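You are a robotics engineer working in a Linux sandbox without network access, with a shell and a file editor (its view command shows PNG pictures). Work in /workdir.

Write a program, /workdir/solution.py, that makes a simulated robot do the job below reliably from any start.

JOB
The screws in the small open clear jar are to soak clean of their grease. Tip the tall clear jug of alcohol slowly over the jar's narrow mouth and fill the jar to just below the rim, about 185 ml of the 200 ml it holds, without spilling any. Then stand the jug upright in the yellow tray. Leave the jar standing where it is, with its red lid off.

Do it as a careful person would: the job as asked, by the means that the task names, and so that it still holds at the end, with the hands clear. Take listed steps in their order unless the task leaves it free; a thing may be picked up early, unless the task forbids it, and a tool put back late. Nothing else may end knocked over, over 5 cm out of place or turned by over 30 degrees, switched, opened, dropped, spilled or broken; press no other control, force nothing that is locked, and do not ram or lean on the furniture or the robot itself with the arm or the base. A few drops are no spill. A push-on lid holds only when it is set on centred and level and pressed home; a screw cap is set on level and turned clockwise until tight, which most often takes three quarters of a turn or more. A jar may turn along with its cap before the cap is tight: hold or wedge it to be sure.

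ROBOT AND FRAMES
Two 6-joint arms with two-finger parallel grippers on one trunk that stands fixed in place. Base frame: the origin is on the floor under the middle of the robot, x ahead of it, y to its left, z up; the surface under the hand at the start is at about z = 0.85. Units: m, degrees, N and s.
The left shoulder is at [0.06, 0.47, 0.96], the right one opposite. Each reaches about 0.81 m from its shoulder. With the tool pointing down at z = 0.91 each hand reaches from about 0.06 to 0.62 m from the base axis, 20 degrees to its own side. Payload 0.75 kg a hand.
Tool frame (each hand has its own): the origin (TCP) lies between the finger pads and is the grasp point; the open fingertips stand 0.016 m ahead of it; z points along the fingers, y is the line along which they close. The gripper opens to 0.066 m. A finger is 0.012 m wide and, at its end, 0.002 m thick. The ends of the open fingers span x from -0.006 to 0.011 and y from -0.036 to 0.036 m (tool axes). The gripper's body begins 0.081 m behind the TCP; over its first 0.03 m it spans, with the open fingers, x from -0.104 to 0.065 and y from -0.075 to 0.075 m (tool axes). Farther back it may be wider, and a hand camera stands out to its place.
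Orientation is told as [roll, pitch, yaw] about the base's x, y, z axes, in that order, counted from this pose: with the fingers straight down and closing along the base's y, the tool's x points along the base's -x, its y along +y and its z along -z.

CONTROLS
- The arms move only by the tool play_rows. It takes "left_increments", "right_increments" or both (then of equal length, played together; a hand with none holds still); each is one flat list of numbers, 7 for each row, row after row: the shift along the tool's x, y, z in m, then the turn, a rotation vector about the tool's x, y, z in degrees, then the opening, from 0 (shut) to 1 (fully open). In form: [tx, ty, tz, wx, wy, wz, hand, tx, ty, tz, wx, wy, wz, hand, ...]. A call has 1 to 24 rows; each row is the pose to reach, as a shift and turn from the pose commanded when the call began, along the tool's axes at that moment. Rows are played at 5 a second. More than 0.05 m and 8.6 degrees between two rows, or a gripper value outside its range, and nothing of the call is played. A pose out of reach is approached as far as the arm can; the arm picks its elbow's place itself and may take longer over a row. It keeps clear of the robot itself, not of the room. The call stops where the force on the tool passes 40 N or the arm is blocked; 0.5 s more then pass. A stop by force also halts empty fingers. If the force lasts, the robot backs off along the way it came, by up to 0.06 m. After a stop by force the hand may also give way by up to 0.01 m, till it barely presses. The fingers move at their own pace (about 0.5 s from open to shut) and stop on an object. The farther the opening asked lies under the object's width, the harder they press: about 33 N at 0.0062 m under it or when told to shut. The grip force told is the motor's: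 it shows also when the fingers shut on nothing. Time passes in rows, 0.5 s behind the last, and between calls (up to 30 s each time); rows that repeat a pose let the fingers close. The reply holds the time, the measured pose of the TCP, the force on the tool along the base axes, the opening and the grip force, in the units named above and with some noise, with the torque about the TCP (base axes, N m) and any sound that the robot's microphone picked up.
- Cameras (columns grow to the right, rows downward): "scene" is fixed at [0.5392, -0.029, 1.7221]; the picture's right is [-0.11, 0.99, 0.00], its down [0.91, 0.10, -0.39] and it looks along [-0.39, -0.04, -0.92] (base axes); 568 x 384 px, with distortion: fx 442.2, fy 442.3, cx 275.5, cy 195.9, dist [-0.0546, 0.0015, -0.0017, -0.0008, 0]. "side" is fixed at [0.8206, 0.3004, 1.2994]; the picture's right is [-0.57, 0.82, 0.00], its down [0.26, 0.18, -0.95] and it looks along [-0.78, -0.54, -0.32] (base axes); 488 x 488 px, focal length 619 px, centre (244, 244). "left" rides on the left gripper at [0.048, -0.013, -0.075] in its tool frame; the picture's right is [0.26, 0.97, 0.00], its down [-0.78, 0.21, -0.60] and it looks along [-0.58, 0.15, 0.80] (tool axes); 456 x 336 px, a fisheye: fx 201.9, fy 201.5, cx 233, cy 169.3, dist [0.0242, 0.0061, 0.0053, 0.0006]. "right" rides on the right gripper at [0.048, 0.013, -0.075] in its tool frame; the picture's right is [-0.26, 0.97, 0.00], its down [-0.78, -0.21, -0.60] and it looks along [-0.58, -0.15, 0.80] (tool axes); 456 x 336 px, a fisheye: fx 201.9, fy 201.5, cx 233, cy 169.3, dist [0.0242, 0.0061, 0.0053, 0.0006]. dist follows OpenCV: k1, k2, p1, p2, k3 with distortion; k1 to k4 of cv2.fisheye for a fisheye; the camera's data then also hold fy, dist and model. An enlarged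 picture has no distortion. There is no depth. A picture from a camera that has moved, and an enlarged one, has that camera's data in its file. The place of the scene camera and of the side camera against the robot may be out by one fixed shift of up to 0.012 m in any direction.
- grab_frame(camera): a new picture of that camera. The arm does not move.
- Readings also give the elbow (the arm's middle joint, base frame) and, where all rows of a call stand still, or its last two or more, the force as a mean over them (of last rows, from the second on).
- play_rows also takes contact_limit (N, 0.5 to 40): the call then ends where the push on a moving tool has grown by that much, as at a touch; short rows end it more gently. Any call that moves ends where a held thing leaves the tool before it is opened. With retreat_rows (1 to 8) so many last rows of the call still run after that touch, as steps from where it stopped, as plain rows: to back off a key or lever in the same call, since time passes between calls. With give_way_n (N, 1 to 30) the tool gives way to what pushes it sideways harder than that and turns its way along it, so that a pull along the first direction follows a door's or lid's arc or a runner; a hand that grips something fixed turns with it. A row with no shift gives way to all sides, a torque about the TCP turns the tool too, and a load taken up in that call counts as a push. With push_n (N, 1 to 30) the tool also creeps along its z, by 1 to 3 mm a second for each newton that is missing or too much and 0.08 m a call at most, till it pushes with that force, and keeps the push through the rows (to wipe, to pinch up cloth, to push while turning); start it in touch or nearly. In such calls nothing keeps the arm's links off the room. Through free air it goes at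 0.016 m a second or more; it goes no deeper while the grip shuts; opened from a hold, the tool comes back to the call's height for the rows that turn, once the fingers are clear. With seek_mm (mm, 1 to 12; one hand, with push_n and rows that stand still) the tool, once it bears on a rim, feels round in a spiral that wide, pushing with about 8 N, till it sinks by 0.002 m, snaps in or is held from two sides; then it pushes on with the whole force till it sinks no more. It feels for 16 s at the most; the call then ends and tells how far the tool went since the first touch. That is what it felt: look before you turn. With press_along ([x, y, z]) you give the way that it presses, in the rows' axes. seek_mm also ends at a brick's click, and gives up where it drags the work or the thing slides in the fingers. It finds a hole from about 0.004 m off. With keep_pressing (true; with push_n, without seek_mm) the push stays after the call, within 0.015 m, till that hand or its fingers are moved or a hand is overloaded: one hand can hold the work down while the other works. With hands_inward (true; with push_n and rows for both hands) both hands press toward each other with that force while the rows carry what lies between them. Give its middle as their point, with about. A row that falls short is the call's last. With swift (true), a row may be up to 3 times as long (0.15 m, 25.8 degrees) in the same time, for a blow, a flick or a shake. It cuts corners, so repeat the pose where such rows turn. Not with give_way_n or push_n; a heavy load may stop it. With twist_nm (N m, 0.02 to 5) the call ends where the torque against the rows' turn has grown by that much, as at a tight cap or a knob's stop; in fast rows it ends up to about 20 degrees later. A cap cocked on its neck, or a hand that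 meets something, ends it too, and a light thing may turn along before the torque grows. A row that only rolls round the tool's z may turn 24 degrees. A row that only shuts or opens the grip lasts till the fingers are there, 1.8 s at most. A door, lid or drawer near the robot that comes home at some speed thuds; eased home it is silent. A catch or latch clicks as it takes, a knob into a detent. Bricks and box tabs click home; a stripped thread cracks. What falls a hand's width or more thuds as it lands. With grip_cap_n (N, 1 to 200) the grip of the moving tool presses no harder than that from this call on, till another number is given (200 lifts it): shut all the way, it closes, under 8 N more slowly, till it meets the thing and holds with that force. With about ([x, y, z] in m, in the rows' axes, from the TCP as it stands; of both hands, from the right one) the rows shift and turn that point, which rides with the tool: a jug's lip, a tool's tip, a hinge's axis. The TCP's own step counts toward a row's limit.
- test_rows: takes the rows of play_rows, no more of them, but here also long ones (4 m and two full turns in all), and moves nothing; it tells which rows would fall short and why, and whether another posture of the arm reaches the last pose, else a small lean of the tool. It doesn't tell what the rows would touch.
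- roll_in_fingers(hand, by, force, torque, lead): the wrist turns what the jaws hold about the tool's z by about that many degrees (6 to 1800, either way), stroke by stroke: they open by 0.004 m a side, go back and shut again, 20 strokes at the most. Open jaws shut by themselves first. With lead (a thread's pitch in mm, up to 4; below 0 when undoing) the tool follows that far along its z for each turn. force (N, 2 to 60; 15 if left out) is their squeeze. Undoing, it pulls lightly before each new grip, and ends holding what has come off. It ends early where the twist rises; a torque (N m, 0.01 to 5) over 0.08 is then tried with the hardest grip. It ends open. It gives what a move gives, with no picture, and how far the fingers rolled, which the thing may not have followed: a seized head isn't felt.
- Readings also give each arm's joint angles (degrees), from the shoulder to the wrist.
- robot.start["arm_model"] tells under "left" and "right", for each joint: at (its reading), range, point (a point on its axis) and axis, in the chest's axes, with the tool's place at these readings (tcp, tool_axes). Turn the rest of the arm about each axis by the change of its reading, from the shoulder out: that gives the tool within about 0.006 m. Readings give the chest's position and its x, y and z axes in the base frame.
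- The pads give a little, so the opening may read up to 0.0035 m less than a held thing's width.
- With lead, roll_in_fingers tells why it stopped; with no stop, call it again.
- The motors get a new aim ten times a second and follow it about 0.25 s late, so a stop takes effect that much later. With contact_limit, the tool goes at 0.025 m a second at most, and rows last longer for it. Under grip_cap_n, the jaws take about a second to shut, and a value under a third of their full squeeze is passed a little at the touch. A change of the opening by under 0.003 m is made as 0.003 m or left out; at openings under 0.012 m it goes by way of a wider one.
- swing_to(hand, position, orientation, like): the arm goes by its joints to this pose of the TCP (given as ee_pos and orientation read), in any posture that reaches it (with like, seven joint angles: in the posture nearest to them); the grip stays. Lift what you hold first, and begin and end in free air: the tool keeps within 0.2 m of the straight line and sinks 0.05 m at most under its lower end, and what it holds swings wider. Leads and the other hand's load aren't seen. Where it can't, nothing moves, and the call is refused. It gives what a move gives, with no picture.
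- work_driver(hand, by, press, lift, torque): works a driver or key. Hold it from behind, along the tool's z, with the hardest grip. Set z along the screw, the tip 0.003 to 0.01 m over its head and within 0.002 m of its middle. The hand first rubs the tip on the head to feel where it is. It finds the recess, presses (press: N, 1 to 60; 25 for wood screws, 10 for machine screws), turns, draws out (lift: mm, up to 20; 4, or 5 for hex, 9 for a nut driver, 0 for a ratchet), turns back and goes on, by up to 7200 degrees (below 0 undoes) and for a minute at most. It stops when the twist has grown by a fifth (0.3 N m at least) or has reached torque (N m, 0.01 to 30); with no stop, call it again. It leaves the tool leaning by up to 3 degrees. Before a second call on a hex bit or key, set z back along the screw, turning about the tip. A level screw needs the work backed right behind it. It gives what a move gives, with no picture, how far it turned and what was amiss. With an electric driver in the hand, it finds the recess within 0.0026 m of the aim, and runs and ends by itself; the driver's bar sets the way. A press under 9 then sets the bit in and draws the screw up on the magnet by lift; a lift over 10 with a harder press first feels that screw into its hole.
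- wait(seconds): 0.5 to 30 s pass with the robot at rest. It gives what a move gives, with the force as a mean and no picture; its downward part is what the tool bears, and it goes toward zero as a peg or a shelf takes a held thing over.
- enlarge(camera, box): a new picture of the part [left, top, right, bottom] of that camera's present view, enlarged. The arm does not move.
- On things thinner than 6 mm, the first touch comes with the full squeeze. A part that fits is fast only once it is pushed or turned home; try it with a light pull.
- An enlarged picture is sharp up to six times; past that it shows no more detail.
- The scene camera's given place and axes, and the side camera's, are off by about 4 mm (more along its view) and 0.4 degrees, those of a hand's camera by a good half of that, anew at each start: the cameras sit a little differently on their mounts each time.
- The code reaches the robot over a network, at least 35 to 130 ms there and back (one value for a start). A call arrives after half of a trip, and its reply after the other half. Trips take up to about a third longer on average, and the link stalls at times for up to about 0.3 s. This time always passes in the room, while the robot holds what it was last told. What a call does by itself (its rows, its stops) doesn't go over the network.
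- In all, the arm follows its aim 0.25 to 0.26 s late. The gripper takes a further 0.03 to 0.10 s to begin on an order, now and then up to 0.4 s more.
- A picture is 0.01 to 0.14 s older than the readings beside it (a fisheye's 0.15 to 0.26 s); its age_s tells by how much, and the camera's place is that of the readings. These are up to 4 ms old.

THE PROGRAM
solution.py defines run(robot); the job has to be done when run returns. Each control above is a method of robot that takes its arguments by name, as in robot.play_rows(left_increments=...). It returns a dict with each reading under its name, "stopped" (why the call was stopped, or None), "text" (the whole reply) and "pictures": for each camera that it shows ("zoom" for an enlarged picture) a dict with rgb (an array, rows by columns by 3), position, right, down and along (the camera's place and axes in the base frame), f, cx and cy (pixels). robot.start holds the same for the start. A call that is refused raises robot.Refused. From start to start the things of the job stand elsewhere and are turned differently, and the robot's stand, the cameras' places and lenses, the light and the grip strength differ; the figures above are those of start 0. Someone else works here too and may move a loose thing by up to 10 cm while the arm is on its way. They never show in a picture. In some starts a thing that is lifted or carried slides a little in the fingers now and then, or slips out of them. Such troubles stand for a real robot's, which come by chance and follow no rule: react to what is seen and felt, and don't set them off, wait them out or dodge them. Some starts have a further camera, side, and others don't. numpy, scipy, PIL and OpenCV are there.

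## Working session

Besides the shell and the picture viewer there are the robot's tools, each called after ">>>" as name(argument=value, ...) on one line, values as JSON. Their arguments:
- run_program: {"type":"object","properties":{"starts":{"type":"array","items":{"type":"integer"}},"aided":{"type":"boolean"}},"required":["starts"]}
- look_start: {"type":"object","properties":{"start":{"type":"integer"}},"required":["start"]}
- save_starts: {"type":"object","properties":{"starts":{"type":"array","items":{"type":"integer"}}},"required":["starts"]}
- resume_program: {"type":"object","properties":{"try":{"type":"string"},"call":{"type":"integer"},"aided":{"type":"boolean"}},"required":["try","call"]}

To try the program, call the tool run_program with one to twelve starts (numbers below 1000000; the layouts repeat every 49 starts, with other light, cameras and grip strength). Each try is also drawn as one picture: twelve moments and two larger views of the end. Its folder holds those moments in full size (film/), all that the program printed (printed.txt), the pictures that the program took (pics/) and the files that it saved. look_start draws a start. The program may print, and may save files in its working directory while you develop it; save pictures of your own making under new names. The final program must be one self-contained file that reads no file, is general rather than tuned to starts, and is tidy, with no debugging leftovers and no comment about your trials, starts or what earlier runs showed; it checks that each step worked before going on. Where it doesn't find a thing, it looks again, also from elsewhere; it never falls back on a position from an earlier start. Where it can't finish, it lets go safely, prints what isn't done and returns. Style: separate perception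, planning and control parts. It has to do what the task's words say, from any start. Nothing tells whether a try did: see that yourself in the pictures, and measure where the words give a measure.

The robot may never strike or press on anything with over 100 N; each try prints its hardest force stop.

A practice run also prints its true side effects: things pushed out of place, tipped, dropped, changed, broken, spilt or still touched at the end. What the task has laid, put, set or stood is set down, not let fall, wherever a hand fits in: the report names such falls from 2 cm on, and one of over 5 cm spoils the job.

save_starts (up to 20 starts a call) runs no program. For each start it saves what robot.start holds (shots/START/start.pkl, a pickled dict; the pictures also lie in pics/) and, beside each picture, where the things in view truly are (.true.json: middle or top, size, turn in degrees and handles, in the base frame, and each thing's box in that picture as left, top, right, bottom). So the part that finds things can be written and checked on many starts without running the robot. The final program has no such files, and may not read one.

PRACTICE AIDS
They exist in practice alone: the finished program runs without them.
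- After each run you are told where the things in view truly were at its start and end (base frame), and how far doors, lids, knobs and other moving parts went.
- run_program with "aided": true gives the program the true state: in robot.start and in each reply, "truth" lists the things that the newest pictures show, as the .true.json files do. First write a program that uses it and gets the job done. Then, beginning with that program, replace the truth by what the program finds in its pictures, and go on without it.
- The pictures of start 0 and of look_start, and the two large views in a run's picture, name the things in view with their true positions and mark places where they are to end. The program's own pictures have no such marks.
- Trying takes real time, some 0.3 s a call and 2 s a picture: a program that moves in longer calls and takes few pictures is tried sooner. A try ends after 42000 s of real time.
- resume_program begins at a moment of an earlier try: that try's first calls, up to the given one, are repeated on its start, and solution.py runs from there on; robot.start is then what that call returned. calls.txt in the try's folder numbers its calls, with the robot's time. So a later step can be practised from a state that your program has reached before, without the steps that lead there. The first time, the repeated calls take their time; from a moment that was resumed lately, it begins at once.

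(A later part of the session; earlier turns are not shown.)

```bash
cd /workdir && cat src/f_plan.py
```

```text
# ================================================================ planning: holding and carrying the jug

YAWS = np.arange(-180.0, 180.0, 10.0)
FINGERS_CLEAR = 0.026
JUG_HULL = np.vstack([cylinder_points([(-0.5 * JUG_HEIGHT, JUG_RIM_R), (-JUG_HEIGHT, JUG_FOOT_R)]), -JUG_HEIGHT * UP])
JUG_BALLS, JUG_BALL_RADII = np.outer([-0.02, -0.06, -0.10], UP), np.full(3, 0.045)


def jar_gap(jug, jar):
    """The gap between the jug and the jar whose ring is centred at jar."""
    p = apply(inverse(jug), JAR_POINTS + jar)
    beside = norm(p[..., :2]) - JUG_RIM_R - JUG_TAPER * p[..., 2]
    beyond = np.maximum(p[..., 2], -JUG_HEIGHT - p[..., 2])
    outside = np.hypot(np.maximum(beside, 0), np.maximum(beyond, 0))
    return (outside + np.minimum(np.maximum(beside, beyond), 0)).min(-1)


class Grip:
    """How an arm holds the jug: held is the jug's pose in the tool frame."""

    def __init__(self, links, held):
        self.links, self.held = links, held

    @classmethod
    def pinch(cls, links, lean, surface=0.054):
        """A pinch on the wall as deep as it stays dry, with the jug on the side that the hand's camera sees best.

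        Leaning the fingers along the wall gains reach, but holds less steadily.
        """
        depth = float(np.clip(surface - 0.020, 0.018, 0.034 - 0.0003 * lean))
        x, y = links.side * np.array([0, 1.0, 0]), links.side * np.array([1.0, 0, 0])
        R = turn([0, 1, 0], -np.degrees(JUG_TAPER)) @ np.column_stack([x, y, -UP]) @ turn([0, 1, 0], -lean)
        radius = JUG_RIM_R - JUG_WALL / 2 - JUG_TAPER * depth
        pads = 0.004 + 0.4 * depth * np.tan(np.radians(lean))
        return cls(links, inverse(pose(R, [-radius, 0, -depth] - pads * x)))

    def skewed(self, skew):
        """The same hold, with the lip this far round the rim from the point opposite the fingers."""
        opposite = azimuth(self.links.side * self.held[1, :3])
        return Grip(self.links, self.held @ pose(turn(UP, opposite + skew), np.zeros(3)))

    def depth(self):
        """How far below the rim the fingers hold."""
        return float(-origin(inverse(self.held))[2])

    def tool(self, jug):
        return jug @ inverse(self.held)

    def ease(self, jug):
        return self.links.ease(self.tool(jug))

    def viewing(self, jug):
        """A tool pose above the standing jug that shows it clear of the fingers, as nearly as the arm reaches."""
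        tool = self.tool(jug)
        clear = shifted(tool, origin(jug) - apply(tool, [-0.005, 0.03 * self.links.side, 0.095]))
        tools = blend(clear, self.links.drawn_back(tool, 13), np.linspace(0, 1, 11))
        return tools[np.minimum(self.links.ease(tools), PLAN_EASE).argmax()]

    def balls(self, jug):
        """Centres and radii of balls that enclose the arm and the jug."""
        return (np.concatenate([self.links.balls(self.tool(jug)), apply(jug, JUG_BALLS)], -2),
                np.append(ARM_RADII, JUG_BALL_RADII))

    def stand(self, places):
        """For each place of its rim's centre, the standing jug's pose that this grip reaches best, and the ease."""
        places = np.atleast_2d(places)
        jugs = pose(turn(UP, YAWS), places[:, None])
        tools = self.tool(jugs)
        ease = np.minimum(self.links.ease(tools), self.links.ease(shifted(tools, (self.depth() + FINGERS_CLEAR) * UP)))
        best = (np.minimum(ease, 25) - np.abs(self.links.joints(tools)[..., 5])).argmax(1)
        return jugs[np.arange(len(places)), best], ease[np.arange(len(places)), best]

    def stance(self, jug):
        """The wrist's place with the jug's yaw, tilt and roll."""
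        angles = Rotation.from_matrix(jug[:3, :3]).as_euler("ZYX", degrees=True)
        return np.append(self.links.wrist(self.tool(jug)), angles)

    def jug_at(self, stances):
        R = Rotation.from_euler("ZYX", stances[..., 3:].reshape(-1, 3), degrees=True).as_matrix()
        R = R.reshape(stances.shape[:-1] + (3, 3)) @ self.held[:3, :3].T
        return pose(R, stances[..., :3] + self.links.hand * R[..., :, 2]) @ self.held


def reaching_pinch(links, lean, surface, jug):
    """The pinch on a standing jug with the least lean, from a given one on, that is within reach; or None."""
    for more in (0, 4, 8, 12):
        grip = Grip.pinch(links, lean + more, surface)
        if links.ease(shifted(grip.tool(jug), np.outer([0, grip.depth() + FINGERS_CLEAR], UP))).min() > 2:
            return grip
    return None


def plan_carry(grip, start, goal, jar, headroom, other_arm):
    """Tool poses that take the held jug between two poses clear of the bench, the jar and the other arm, or None.

    headroom(jugs) tells how much lower the jug could safely be. The way is a cubic curve, improved by random trials,
    that keeps the jug as low and as upright as it can: that is where a slip does least harm.
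    """
    a, b = grip.stance(start), grip.stance(goal)
    twists = np.degrees([grip.links.joints(grip.tool(jug))[5] for jug in (start, goal)])
    expected = wrapped(grip.links.waist(grip.tool(goal)) - grip.links.waist(grip.tool(start))) - twists[1] + twists[0]
    b[3] = a[3] + expected + wrapped(b[3] - a[3] - expected)

    def along(inner, samples):
        s = np.linspace(0, 1, samples)[:, None]
        return grip.jug_at((1 - s) ** 3 * a + 3 * s * (1 - s) * (np.hstack([1 - s, s]) @ inner) + s ** 3 * b)

    def short_of(values, wanted, slack):
        """By how much each way falls below what is wanted, or below what its ends allow."""
        return np.maximum(min(wanted, values[0, 0] - slack, values[0, -1] - slack) - values.min(1), 0)

    random, count, best = np.random.default_rng(0), 160, np.linspace(a, b, 4)[1:3]
    for spread in (1.0, 1.0, 0.5, 0.3, 0.15):
        sizes = np.linspace(0, spread, count)[:, None, None] * np.append([0.16] * 3, 0.7 * np.abs(b - a)[3:])
        inner = best + random.uniform(-1, 1, (count, 2, 6)) * sizes
        inner[..., 3:] = np.clip(inner[..., 3:], np.minimum(a, b)[3:], np.maximum(a, b)[3:])
        jugs = along(inner, 25)
        ease = grip.ease(jugs)
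        faults = (short_of(ease, LEAST_EASE, 0.5) / 500 + short_of(headroom(jugs), 0.0, 0.001) +
                  short_of(jar_gap(jugs, jar), 0.03, 0.002) +
                  short_of(ball_gap(*grip.balls(jugs), other_arm, ARM_RADII), 0.03, 0.005))
        feet = apply(jugs, -JUG_HEIGHT * UP)
        harm = feet[:, 1:, 2] - TABLE_Z + 0.001 * angle_between(axis_of(jugs[:, 1:]), UP)
        steps = np.diff(feet, axis=1)
        cost = ((norm(steps) * (1 + 25 * harm)).sum(1) + 2 * norm(np.diff(steps, axis=1)).sum(1) +
                0.02 * short_of(ease, 2 * PLAN_EASE, 0.0) + 100 * faults)
        best, fault = inner[cost.argmin()], faults[cost.argmin()]
    return grip.tool(along(best, 80)) if fault < 0.003 else None


# ================================================================ planning: the pour

STAGE_TILT, LAST_TILT = 28.0, 82.0
STAGE_FOOT_Z = TABLE_Z + JAR_HEIGHT + 0.022
WALL_CLEARANCE = 0.003
AIM_AFTER_BRIM, AIM_AHEAD = [2.0, 7.0], [0.001, -0.003]
APPROACH, LINE_UP = (10.0, 0.022), ((8.0, 0.008), (6.5, 0.0))
ONSET_RATE, ONSET_TILT, TIP_RATE = 10.0, 3.0, 4.4
CUT_OFF = eased(4)
CUT_OFF_TILT, CUT_OFF_RISE, PORTION_SINK = 11.0, 0.002, 0.003
FLOW_PER_SQUARE_DEGREE, CLING_TILT = 1.2, 1.8
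SKEW_COSTS = {0: 0.0, 20: 0.1, -20: 0.1, 35: 0.35, -35: 0.35, 50: 0.8, -50: 0.8}


def pouring_pose(ring, yaw, tilt, brim, raised=0.0):
    """The jug at a tilt over the jar, its wall just clear of the jar's rim.

    brim is the tilt at which the liquid first reaches the lip. The first thin flow clings to the wall and runs
    back along it, a full flow leaps forward, so the lip starts beyond the mouth's middle and then draws back.
    """
    up, tilt = axis_of(ring), np.asarray(tilt, float)
    ahead = np.interp(tilt - brim, AIM_AFTER_BRIM, AIM_AHEAD)
    slope = np.radians(90 - tilt) - JUG_TAPER
    height = RING_TO_MOUTH + (JAR_NECK_R + ahead) * np.tan(slope) + WALL_CLEARANCE / np.cos(slope) + raised
    lip = origin(ring) + ahead[..., None] * (heading(yaw) @ turn_onto(UP, up).T) + height[..., None] * up
    return jug_pose(lip, yaw, tilt, up)


def portion_tilts(start, brim, peak):
    """The jug's tilt in each row of one portion: up to the peak, or as far as one call gets, and back.

    A mere trickle breaks up into spray, so the flow is started and cut off promptly and kept steady in between.
    """
    flowing = np.clip(brim + ONSET_TILT, start, peak)
    times = np.cumsum([0, (flowing - start) / ONSET_RATE, (peak - flowing) / TIP_RATE])
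    duration = min(times[-1], (ROWS_PER_CALL - len(CUT_OFF)) / ROWS_PER_SECOND)
    rows = max(2, round(duration * ROWS_PER_SECOND))
    tilts = np.interp(np.linspace(0, duration, rows + 1)[1:], times, [start, flowing, peak])
    return np.append(tilts, tilts[-1] - CUT_OFF_TILT * CUT_OFF)


def poured(volume, tilts):
    """Millilitres that leave the jug along rows of tilts: its lip is a weir, with the head given by the tilt."""
    left, steps = volume, 4
    for tilt in np.interp(np.arange(0.5 / steps, len(tilts) - 1, 1 / steps), np.arange(len(tilts)), tilts):
        head = max(tilt - tilt_holding(left), CLING_TILT)
        left -= FLOW_PER_SQUARE_DEGREE * (head ** 2 - CLING_TILT ** 2) / (steps * ROWS_PER_SECOND)
    return volume - left


def plan_portion(ring, yaw, volume, start, wanted):
    """The jug's pose in each row of a portion of so many millilitres.

    The poses sink a little on the way, because the arm rises as the jug gets lighter.
    """
    brim = tilt_holding(volume)
    low, high = max(start, brim), LAST_TILT + 4
    for _ in range(12):
        peak = (low + high) / 2
        tilts = portion_tilts(start, brim, peak)
        low, high = (peak, high) if poured(volume, [start, *tilts]) < wanted else (low, peak)
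    back = np.append(np.zeros(len(tilts) - len(CUT_OFF)), CUT_OFF)
    sunk = np.interp(np.maximum.accumulate(tilts), [start, peak], [0, PORTION_SINK])
    return pouring_pose(ring, yaw, tilts, brim + (tilts - brim) * back, CUT_OFF_RISE * back - sunk)


def approach_pose(ring, yaw, brim):
    """The jug over the jar, not yet pouring, with room for what is not yet known precisely."""
    short, raised = APPROACH
    return pouring_pose(ring, yaw, brim - short, brim, raised)


def stage_pose(grip, jar, yaw):
    """Where the slightly tipped jug waits: above the jar's height and as near to the jar as the arm reaches."""
    lip = jar - 0.03 * heading(yaw)
    lip[2] = STAGE_FOOT_Z + JUG_HEIGHT * np.cos(np.radians(STAGE_TILT))
    inwards = heading(azimuth(grip.links.shoulder - jar))
    jugs = jug_pose(lip + np.arange(0, 0.2, 0.01)[:, None] * inwards, yaw, STAGE_TILT)
    return jugs[np.minimum(grip.ease(jugs), PLAN_EASE + 4).argmax()]


def watching_poses(links, jar, yaw):
    """Tool poses, each with a cost, from which the other hand sees the jar's neck and the jug from the side.

    The hand is upside down, so that its camera lies low, and looks through the gap between its open fingers.
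    """
    bearing, distance, pitch = mesh([-130, -115, -100, -85, -70, -55, 55, 70, 85, 100, 115, 130],
                                    [0.23, 0.27, 0.31, 0.35, 0.39], [10, 18, 26]).T
    back = np.cos(np.radians(16)) * heading(yaw + bearing) + np.sin(np.radians(16)) * UP
    eyes = jar + 0.015 * UP + distance[:, None] * back
    sight = unit(jar + 0.015 * UP - 0.03 * heading(yaw) - eyes) @ turn(UP, -8 * links.side).T
    y = unit(np.cross(UP, sight))
    z = (turn(y, pitch) @ sight[:, :, None])[..., 0]
    R = np.stack([np.cross(y, z), y, z], -1)
    cost = 0.4 * ((np.abs(bearing) - 90) / 30) ** 2 + 4 * (distance - 0.23) + 0.015 * (pitch - 10)
    return pose(R, eyes - R @ links.camera), cost


def plan_watch(links, grip, jugs, jar, yaw):
    """The best pose for the watching hand while the jug goes through these poses, with its cost; or None."""
    poses, cost = watching_poses(links, jar, yaw)
    balls, radii = grip.balls(jugs)
    eyes = apply(poses, links.camera)
    sight = np.linspace(jar + 0.01 * UP, eyes, 12, axis=1)
    hand = len(HAND_BALLS)
    usable = ((links.ease(poses) >= PLAN_EASE) &
              (ball_gap(links.balls(poses)[:, None], ARM_RADII, balls, radii).min(1) > 0.035) &
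              (ball_gap(sight[:, None], np.zeros(12), balls[:, :hand], radii[:hand]).min(1) > 0.005))
    for i in sorted(np.flatnonzero(usable), key=lambda i: cost[i]):
        way = links.balls(links.by_joints(links.tool(PARK_JOINTS), poses[i], 14))
        if ball_gap(way, ARM_RADII, balls[0], radii).min() > 0.03 and (way[..., 2] - ARM_RADII).min() > TABLE_Z + 0.09:
            return poses[i], cost[i]
    return None


class PourPlan:
    def __init__(self, cost, yaw, skew, stage, watch):
        self.cost, self.yaw, self.skew, self.stage, self.watch = cost, yaw, skew, stage, watch


def plan_pour(grip, watcher, jar, brim, room, least_ease, failed_yaws=()):
    """The best direction in which to pour with this grip, or None. room(points) tells how free the bench is."""
    ring, tilts = standing(jar), np.linspace(brim - LINE_UP[-1][0], LAST_TILT, 8)
    jugs = np.array([[approach_pose(ring, yaw, brim), *pouring_pose(ring, yaw, tilts, brim)] for yaw in YAWS])
    costs = []
    for skew, skew_cost in SKEW_COSTS.items():
        tools = grip.skewed(skew).tool(jugs)
        ease = grip.links.ease(tools).min(1)
        joint_steps = np.degrees(np.abs(np.diff(grip.links.joints(tools[:, 1:]), axis=1))).max((1, 2))
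        costs.append(np.where(ease >= least_ease, skew_cost + 0.06 * np.maximum(20 - ease, 0), np.inf) +
                     0.25 * np.maximum(joint_steps / (tilts[1] - tilts[0]) - 1.3, 0) ** 2)
    crowded = np.maximum(1 - room(apply(jugs[:, 1], [JUG_FOOT_R, 0, -JUG_HEIGHT])) / 0.035, 0)
    failures = sum(np.abs(wrapped(YAWS - failed)) < 15 for failed in failed_yaws)
    skews, costs = np.array(list(SKEW_COSTS))[np.argmin(costs, 0)], np.min(costs, 0) + 1.2 * crowded + 2 * failures
    best = None
    for i in np.argsort(costs):
        if costs[i] < (best.cost if best else np.inf):
            skewed = grip.skewed(skews[i])
            stage = stage_pose(skewed, jar, YAWS[i])
            watch = plan_watch(watcher, skewed, np.array([stage, *jugs[i, ::2]]), jar, YAWS[i])
            if watch and (best is None or costs[i] + watch[1] < best.cost):
                best = PourPlan(costs[i] + watch[1], YAWS[i], skews[i], stage, watch[0])
    return best


# ================================================================ planning: which hand does what

TAKING_COSTS = {0: 0.0, 10: 0.1, 20: 0.3, 30: 1.0, 38: 4.0}
POURING_COSTS = {0: 0.0, 10: 0.2, 20: 1.4}
STEADY_LEAN, RELAY_COST = 22, 1.3
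LOW_LIFT, HIGH_LIFT = 0.022, 0.052


class Bench:
    """Where things stand: the centres of the jug's rim and the jar's ring, the tray's pose and the clutter."""

    def __init__(self, jug, jar, tray, clutter, overview):
        self.jug, self.jar, self.tray, self.clutter, self.overview = jug, jar, tray, clutter, overview

    def in_tray(self, place, margin):
        """Whether the jug, standing at a place, keeps this far from the tray's sides."""
        return bool((np.abs(apply(inverse(self.tray), place)[:2]) < TRAY_HALF - JUG_FOOT_R - margin).all())

    def headroom(self, jugs):
        """How much lower the carried jug could be: it may pass low over bare bench top, higher over the rest."""
        points = apply(jugs, JUG_HULL)
        beside_tray = (np.abs((points - origin(self.tray)) @ self.tray[:3, :2]) - TRAY_HALF).max(-1)
        lift = np.interp(np.minimum(self.clutter.room(points), beside_tray), [0.012, 0.03], [HIGH_LIFT, LOW_LIFT])
        return (points[..., 2] - TABLE_Z - lift).min(-1)

    def free_spots(self):
        """Places (of the jug's rim) on bare bench top where the jug may be stood for a while, each with a cost."""
        spots = mesh(np.arange(0.32, 0.58, 0.015), np.arange(-0.45, 0.46, 0.015), [TABLE_Z + JUG_HEIGHT])
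        room = np.minimum(self.clutter.room(spots), norm((spots - self.jar)[:, :2]) - JAR_BODY_R - 0.015)
        free = room > JUG_FOOT_R + 0.016
        return spots[free], 30 * np.maximum(0.072 - room[free], 0)


def tray_spots(tray):
    """Places (of the jug's rim) for the jug standing in the tray, each with a cost."""
    shifts = mesh(np.linspace(-0.04, 0.04, 9), [-0.01, 0, 0.01], [JUG_HEIGHT + TRAY_FLOOR - TRAY_HEIGHT])
    return apply(tray, shifts), 4 * np.abs(shifts[:, 0]) + 30 * np.abs(shifts[:, 1])


def strain(ease):
    """What it costs to take or stand the jug with so little ease."""
    return np.where(ease >= LEAST_EASE, 0.02 * np.maximum(20 - ease, 0) + 0.4 * np.maximum(PLAN_EASE - ease, 0), np.inf)


def best_stand(grip, spots, costs):
    """The jug's pose at the cheapest spot that the grip reaches, or None."""
    if not len(spots):
        return None
    jugs, ease = grip.stand(spots)
    costs = costs + strain(ease)
    return jugs[costs.argmin()] if np.isfinite(costs.min()) else None


class Leg:
    """One trip of the jug in one hand: whether it pours on the way, and whether it ends in the tray.

    If it does not, spot_costs tells how good each of the bench's free spots is for the legs that follow.
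    """

    def __init__(self, cost, name, lean, pours, to_tray, spot_costs):
        self.cost, self.name, self.lean = cost, name, lean
        self.pours, self.to_tray, self.spot_costs = pours, to_tray, spot_costs


def plan_leg(linkages, bench, brim, filled, failures):
    """The first leg of the cheapest way to finish the job, handing the jug over on the bench if need be; or None.

    failures counts, for a hand with its lean, how often taking or pouring went wrong before.
    """
    spots, spot_costs = bench.free_spots()
    places = np.vstack([bench.jug, spots])
    spot_costs = np.append(np.inf, spot_costs + RELAY_COST)
    in_tray, tray_costs = tray_spots(bench.tray)
    choices, taking, leaving, placing, pouring = [], [], [], [], []
    for links, other in (linkages, linkages[::-1]):
        for lean in TAKING_COSTS:
            grip, lifted, plan = Grip.pinch(links, lean), Grip.pinch(links, min(lean, STEADY_LEAN)), None
            choices.append((links.name, lean))
            taking.append(strain(grip.stand(places)[1]) + TAKING_COSTS[lean] + 0.7 * failures["take", links.name, lean])
            leaving.append(strain(lifted.stand(places)[1]))
            placing.append((tray_costs + strain(lifted.stand(in_tray)[1])).min())
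            if lean in POURING_COSTS and not filled:
                plan = plan_pour(grip, other, bench.jar, brim, bench.clutter.room, LEAST_EASE + 4)
            pouring.append(plan.cost + POURING_COSTS[lean] + 2 * failures["pour", links.name, lean] if plan else np.inf)

    def with_relays(direct):
        """The least cost of going on from each hold, at once or by way of spots, and that from each spot."""
        onward = direct
        for _ in range(3):
            from_spot = spot_costs + (taking + onward[:, None]).min(0)
            onward = np.minimum(direct, (leaving + from_spot).min(1))
        return onward, from_spot[1:]

    ending, to_finish = with_relays(np.array(placing))
    onward, to_pour = (ending, to_finish) if filled else with_relays(pouring + ending)
    costs = np.array(taking)[:, 0] + onward
    i = costs.argmin()
    if not np.isfinite(costs[i]):
        return None
    pours = pouring[i] + ending[i] <= onward[i]
    last = filled or pours
    return Leg(costs[i], *choices[i], pours, last and placing[i] <= ending[i], to_finish if last else to_pour)
```

```bash
cd /workdir && cat src/g_arm.py src/h_survey.py src/i_carry.py
```

```text
# ================================================================ control: one arm

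TOOL_DOWN = np.diag([-1.0, 1.0, -1.0])

# How far each joint trails its command under load (sag) and friction (play); both grow with the wrist's reach.
JOINT_SAG, SAG_PER_METRE = np.radians([[0, 1.3, -0.75, 0, 0, 0], [0, -4.8, 1.7, 0, 0, 0]])
JOINT_PLAY, PLAY_PER_METRE = np.radians([[0.2, 0.37, 0.42, 0.35, 0.33, 0.33], [0, 1.75, 0, 0, 0, 0]])


class Setback(Exception):
    """A step did not work out; the job is taken up again from a fresh look at the bench."""


class Missing(Setback):
    """A thing does not show from any viewpoint."""


class Stop(Setback):
    """A move ended early because of the force on the tool."""


class Slip(Setback):
    """The jug slid in the fingers or left them."""


def stretches(path, speed, rate):
    """Cuts a dense path into eased runs of rows, one for each call; speed and rate of turn are peak values."""
    distance, angle = separation(path[:-1], path[1:])
    times = np.append(0, np.cumsum(np.maximum(distance / speed, angle / rate) + 1e-9))
    rows = np.pi / 2 * ROWS_PER_SECOND * times[-1]
    calls = int(rows // ROWS_PER_CALL) + 1
    for call in range(calls):
        wanted = (call + eased(max(2, int(rows / calls) + 1))) / calls * times[-1]
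        places = np.minimum(np.interp(wanted, times, np.arange(len(path))), len(path) - 1 - 1e-6)
        yield [blend(path[int(i)], path[int(i) + 1], [i % 1])[0] for i in places]


def take_picture(robot, camera):
    return View(robot.grab_frame(camera=camera)["pictures"][camera])


def enlarge(robot, camera, view, point, reach):
    """An enlarged picture of what lies round a point, for a camera that has not moved since it took view."""
    return View(robot.enlarge(camera=camera, box=view.box_around(point, reach))["pictures"]["zoom"])


class Arm:
    """Moves one arm along tool poses, leading each joint by what its friction and load hold back.

    The robot reads and takes poses as if its joints had no errors: nominal models it so, links as it truly is.
    """

    def __init__(self, robot, name):
        self.robot, self.name = robot, name
        self.nominal, self.links = Linkage(robot.start, name), Linkage(robot.start, name)
        self.opening, self.stopped, self.sightings = 1.0, False, []
        self.take_reading(robot.start)
        self.mount = inverse(View(robot.start["pictures"][name]).pose()) @ self.pose
        self.command, self.sag = self.joints, JOINT_SAG

    @property
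    def pose(self):
        return self.links.tool(self.joints)

    def take_reading(self, reply):
        R = Rotation.from_euler("xyz", reply[self.name + "_orientation"], degrees=True).as_matrix()
        self.joints = self.nominal.joints(pose(R @ TOOL_DOWN, reply[self.name + "_ee_pos"]))
        self.gap = reply[self.name + "_finger_gap"]

    def look(self):
        view = take_picture(self.robot, self.name)
        reading = view.pose() @ self.mount
        self.joints = self.nominal.joints(reading)
        view.move(self.pose @ inverse(reading))
        return view

    def calibrate(self, jug, place, tolerance):
        """Learns the joints' errors from the standing jug as the hand's camera sees it; returns its true pose."""
        held = inverse(self.pose) @ jug
        sightings = self.sightings + [(self.joints, held, place)]
        errors = joint_errors(self.nominal, sightings)
        if norm(origin(self.nominal.tool(self.joints + errors) @ held) - place) > tolerance:
            raise Setback("the jug is not where it stood")
        self.sightings, self.links.errors = sightings, errors
        jug = self.pose @ held
        return pose(turn_onto(axis_of(jug), UP) @ jug[:3, :3], origin(jug))

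    def play(self, commands):
        """Sends one set of joint angles a row."""
        steps = inverse(self.nominal.tool(self.command)) @ self.nominal.tool(np.array(commands))
        rows = np.column_stack([origin(steps), Rotation.from_matrix(steps[:, :3, :3]).as_rotvec(degrees=True),
                                np.full(len(steps), self.opening)])
        try:
            reply = self.robot.play_rows(**{self.name + "_increments": rows.ravel().tolist()})
        except self.robot.Refused as refusal:
            raise Setback(f"a move of the {self.name} arm was refused ({refusal})") from None
        self.take_reading(reply)
        self.stopped = bool(reply["stopped"])
        self.command = self.joints if self.stopped else commands[-1]
        if self.stopped:
            raise Stop(f"the {self.name} arm was stopped ({reply['stopped']})")

    def drag(self, T):
        """Each joint's sag and play at a tool pose."""
        reach = norm((self.links.wrist(T) - self.links.shoulder)[:2])
        return self.sag + reach * SAG_PER_METRE, JOINT_PLAY + reach * PLAY_PER_METRE

    def lead(self, poses):
        """The commands under which the tool should pass through these poses, and each joint's sense at the end.

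        That sense is zero for a joint that is at rest then, or has only just turned round.
        """
        held, offset = self.joints, self.command - self.joints
        commands, travel = [], np.zeros(6)
        for T in poses:
            step, (sag, play) = self.links.joints(T) - held, self.drag(T)
            step[np.abs(step) < np.radians(0.06)] = 0
            held, travel = held + step, np.where(step * travel < 0, 0, travel) + step
            aim = np.where(travel != 0, sag + np.sign(travel) * play, offset)
            offset = offset + np.clip(aim - offset, -np.radians(1.5), np.radians(1.5))
            commands.append(held + offset)
        return commands, np.sign(travel) * (np.abs(travel) > np.radians(0.25)) * np.isclose(offset, aim)

    def follow(self, poses, in_free_air=True):
        """Plays one pose a row; in free air, it learns each joint's sag from how far it trails its command."""
        before = self.joints
        commands, sense = self.lead(poses)
        self.play(commands)
        if in_free_air:
            sag, play = self.drag(self.pose)
            lag = self.command - self.joints - sag
            slid = (np.abs(self.joints - before) > np.radians(0.15)) & (sense != 0)
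            self.sag = self.sag + 0.5 * (lag - np.where(slid, sense * play, np.clip(lag, -play, play)))

    def glide(self, path, speed, rate):
        for poses in stretches(path, speed, rate):
            self.follow(poses)

    def move(self, T, speed=0.08, rate=20.0):
        self.glide(np.array([self.pose, T]), speed, rate)

    def swing(self, T):
        self.glide(self.links.by_joints(self.pose, T), 0.17, 32.0)

    def recover(self):
        """After a stop far out, raises the shoulder and then bends the elbow: singly, they read as less force."""
        if self.stopped and np.degrees(self.joints[2]) < 45:
            for shoulder, elbow in ((-11, -2), (1, 10)):
                change = np.outer(np.linspace(0, 1, 20), np.radians([0, shoulder, elbow, 0, 0, 0]))
                wrists = self.links.wrist(self.links.tool(self.joints + change))
                self.glide(pose(self.pose[:3, :3], origin(self.pose) + wrists - wrists[0]), 0.05, 20.0)

    def park(self):
        self.recover()
        parked = self.links.tool(PARK_JOINTS)
        if separation(self.pose, parked)[0] > 0.04:
            self.swing(parked)

    def set_opening(self, *openings):
        for self.opening in openings:
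            self.play([self.command] * 3)
# ================================================================ control: looking over the bench

JAR_FOUND, JUG_FOUND, TRAY_FOUND = 0.6, 0.5, 0.6
LOOKOUTS = np.radians([[-30, -10, 70, 0, 115, -30], [-60, 10, 50, 0, 115, -60]])


def find_jar(view, closer):
    """The centre of the jar's ring, or None. closer(point, reach) gives an enlarged picture."""
    fits = [fit_ring(view, standing(place), 0.008, *view.doubt()) for place in jar_candidates(view)]
    for ring, share in sorted(fits, key=lambda fit: -fit[1])[:2]:
        if share > 0.3:
            ring, share = fit_ring(closer(origin(ring), 0.06), ring, 0.006, *view.doubt())
            if share > JAR_FOUND:
                return view.at_height(origin(ring), TABLE_Z + RING_HEIGHT)
    return None


def find_jug(view, closer, hints):
    """The centre of the standing jug's rim, or None. hints are places where it was last stood."""
    fits = [fit_jug(view, standing(place), 0.025, *view.doubt()) for place in [*hints, *jug_candidates(view)]]
    for jug, quality in sorted(fits, key=lambda fit: -fit[1])[:3]:
        if quality > 0.3:
            jug = standing(view.at_height(origin(jug), TABLE_Z + JUG_HEIGHT))
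            jug, quality = fit_jug(closer(origin(jug) - 0.05 * UP, 0.09), jug, 0.012, *view.doubt())
            if quality > JUG_FOUND:
                return view.at_height(origin(jug), TABLE_Z + JUG_HEIGHT)
    return None


def viewpoints(robot, arms):
    """Names cameras one after another: the fixed ones, then those on the hands, each brought over the bench."""
    yield "scene"
    if "side" in robot.start["pictures"]:
        yield "side"
    for arm in arms:
        mirror = np.array([arm.links.side, 1, 1, 1, 1, arm.links.side])
        for joints in LOOKOUTS:
            arm.swing(arm.links.tool(joints * mirror))
            yield arm.name
        arm.park()


def survey(robot, arms, hints):
    """Finds the jug, the jar and the tray with the arms out of the way."""
    for arm in arms:
        arm.park()
    jug = jar = tray = overview = None
    for camera in viewpoints(robot, arms):
        view = take_picture(robot, camera)
        overview = overview or view

        def closer(point, reach):
            return enlarge(robot, camera, view, point, reach)

        jar = find_jar(view, closer) if jar is None else jar
        jug = find_jug(view, closer, hints) if jug is None else jug
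        if tray is None:
            tray, share = find_tray(view)
            tray = tray if share > TRAY_FOUND else None
        missing = [name for name, found in (("jug", jug), ("jar", jar), ("tray", tray)) if found is None]
        if not missing:
            for arm in arms:
                arm.park()
            return Bench(jug, jar, tray, Clutter(overview, jug, jar), overview)
    raise Missing("no camera shows the " + " or the ".join(missing))
# ================================================================ control: the jug in a hand

OPEN, HALF_SHUT, SHUT = 0.7, 0.3, 0.0
STANDING_FIT, CLOSE_FIT, HELD_FIT = 0.5, 0.43, 0.42
LEAST_GAP, LEAST_DEPTH = 0.001, 0.013


class Carrier:
    """One arm picking up, carrying and setting down the jug.

    The fixed cameras' places are a little off: offset takes what they show to where this arm finds it.
    """

    def __init__(self, arm, other, bench):
        self.arm, self.other, self.bench = arm, other, bench
        self.grip, self.quality, self.pinched, self.round_wall = None, 1.0, False, False
        self.offset, self.surfaces = np.zeros(3), []

    def holding(self):
        return self.pinched and self.arm.gap > LEAST_GAP

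    def lost(self):
        return self.pinched and not self.holding()

    def jug(self):
        return self.arm.pose @ self.grip.held

    def headroom(self, jugs):
        return self.bench.headroom(shifted(jugs, -self.offset))

    def hovering(self, jug):
        """The jug's pose straight above another, as low as it may be carried there."""
        return shifted(jug, -self.headroom(jug) * UP)

    def sight_standing(self, expected, reach, lean):
        """A picture of the standing jug and its pose. A rim that seems too low is the liquid's edge, mistaken."""
        view = self.arm.look()
        jug, quality = fit_jug(view, expected, reach, reach, lean)
        if quality < (CLOSE_FIT if self.round_wall else STANDING_FIT) or jug[2, 3] < expected[2, 3] - 0.016:
            raise Setback("the jug is not where it stood")
        return view, jug

    def study_standing(self, expected, reach, lean, tolerance):
        """Sights the standing jug, notes the level in it, calibrates the arm by it and returns its pose."""
        view, jug = self.sight_standing(expected, reach, lean)
        self.surfaces.append(jug_surface(view, jug))
        jug = self.arm.calibrate(jug, self.bench.jug, tolerance)
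        self.offset = origin(jug) - self.bench.jug
        return jug

    def reach_for(self, lean, tolerance):
        """Brings the open fingers above the jug's wall and returns its pose, which may be so far from its place."""
        arm, links = self.arm, self.arm.links
        self.grip = Grip.pinch(links, lean)
        jug = self.grip.stand(self.bench.jug)[0][0]
        arm.opening = OPEN
        arm.swing(self.grip.viewing(jug))
        jug = self.study_standing(jug, 0.035, 0.1, tolerance)
        self.grip = reaching_pinch(links, lean, self.surfaces[0][0], jug)
        if self.grip is None:
            raise Setback("the jug is out of reach")
        arm.move(shifted(self.grip.tool(jug), (self.grip.depth() + FINGERS_CLEAR) * UP))
        return self.study_standing(jug, 0.012, 0.05, tolerance)

    def pinch(self, jug):
        """Lowers the fingers round the standing jug's wall and closes them."""
        self.round_wall = True
        for _ in range(3):
            self.arm.move(self.grip.tool(jug), 0.05)
            _, jug = self.sight_standing(jug, 0.006, 0.02)
            if separation(self.arm.pose, self.grip.tool(jug))[0] < 0.003:
                break
        self.grip = Grip(self.arm.links, inverse(self.arm.pose) @ jug)
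        self.arm.set_opening(HALF_SHUT, SHUT)
        self.pinched = True
        self.check_hold()

    def rise(self):
        """Lifts the jug till it is high enough to be carried."""
        for _ in range(3):
            if self.headroom(self.jug()) > -0.003:
                break
            self.arm.move(self.grip.tool(self.hovering(self.jug())), 0.04)
            self.track()

    def pick_up(self, jug):
        self.pinch(jug)
        self.rise()
        self.check_hold()

    def track(self):
        """Takes note of how the jug sits in the fingers, and returns the picture that shows it."""
        if not self.holding():
            raise Slip("the jug is no longer in the fingers")
        view = self.arm.look()
        jug, quality = refine_jug(view, [self.jug()])
        if quality < max(self.quality - 0.05, STANDING_FIT):
            jug, quality = search_held_jug(view, self.jug(), self.arm.pose)
        if quality > HELD_FIT:
            self.grip.held, self.quality = inverse(self.arm.pose) @ jug, quality
        return view

    def check_hold(self):
        view = self.track()
        if self.grip.depth() < LEAST_DEPTH:
            raise Slip("the jug has slid too far in the fingers")
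        return view

    def carry(self, goal, checked=True):
        """Takes the jug to a pose, looking at it after each stretch; after a slide, the way is planned anew."""
        for _ in range(5):
            held = self.grip.held
            path = plan_carry(self.grip, self.jug(), goal, self.bench.jar + self.offset, self.headroom,
                              self.other.links.balls(self.other.pose))
            if path is None:
                raise Setback("there is no free way for the jug")
            for poses in stretches(path, 0.11, 22.0):
                self.arm.follow(poses)
                self.check_hold() if checked else self.track()
                if separation(held, self.grip.held)[0] > 0.008:
                    break
            if separation(self.arm.pose, path[-1])[0] < 0.02:
                return
            self.rise()
        raise Setback("the jug does not get to its place")

    def standing_at(self, spots, costs):
        """The jug's pose at the best of the bench's spots that it reaches."""
        jug = best_stand(self.grip, spots + self.offset, costs)
        if jug is None:
            raise Setback("there is no place for the jug within reach")
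        return jug

    def to_spot(self, costs=None, checked=True):
        """Carries the jug over a free spot of the bench, by default a near one."""
        spots, crowding = self.bench.free_spots()
        if costs is None:
            costs = crowding + 8 * norm(spots + self.offset - origin(self.jug()))
        jug = self.standing_at(spots, costs)
        self.carry(self.hovering(jug), checked)
        return jug

    def tray_moved(self):
        """Looks whether the tray has been moved, and takes its new place if that shows well enough."""
        view = take_picture(self.arm.robot, "scene")
        if newly_yellow(self.bench.overview, view, self.bench.jug) < 0.0008:
            return False
        self.bench.overview = view
        self.bench.tray, share = find_tray(view)
        if share < 0.8:
            raise Setback("the tray is not where it stood")
        return True

    def to_tray(self):
        """Carries the jug over the tray."""
        self.tray_moved()
        for _ in range(3):
            jug = self.standing_at(*tray_spots(self.bench.tray))
            self.carry(self.hovering(jug), checked=False)
            if not self.tray_moved():
                return jug
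        raise Setback("the tray does not stay in its place")

    def lower(self):
        """Lowers the jug in small steps till the arm trails because the jug stands."""
        arm, start, step = self.arm, self.arm.pose, 0.005
        for depth in np.arange(step, 0.12, step):
            before, aim = arm.pose, shifted(start, -depth * UP)
            try:
                arm.follow(blend(shifted(aim, step * UP), aim, np.arange(1, 4) / 3), in_free_air=False)
            except Stop:
                if depth < 0.012:
                    raise
                arm.move(before, 0.03)
                return
            trail, progress = (origin(arm.pose) - origin(aim))[2], (origin(before) - origin(arm.pose))[2]
            if trail > 1.2 * step and progress < step / 2:
                return
        raise Setback("the jug does not come to stand")

    def set_down(self, jug):
        """Stands the jug from above a standing pose, lets go and returns its place on the bench."""
        self.arm.move(self.grip.tool(shifted(jug, 0.016 * UP)), 0.05)
        self.track()
        self.lower()
        place = origin(self.jug()) - self.offset
        self.let_go()
        return place

    def let_go(self):
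        """Opens the fingers, unless the jug has left them, and draws them up out of the jug."""
        arm = self.arm
        if self.holding():
            arm.set_opening(0.15, OPEN)
        self.pinched = False
        arm.move(shifted(arm.pose, (self.grip.depth() + FINGERS_CLEAR) * UP), 0.05)
        self.round_wall = False
        arm.move(arm.links.drawn_back(arm.pose, 8), 0.12)
```

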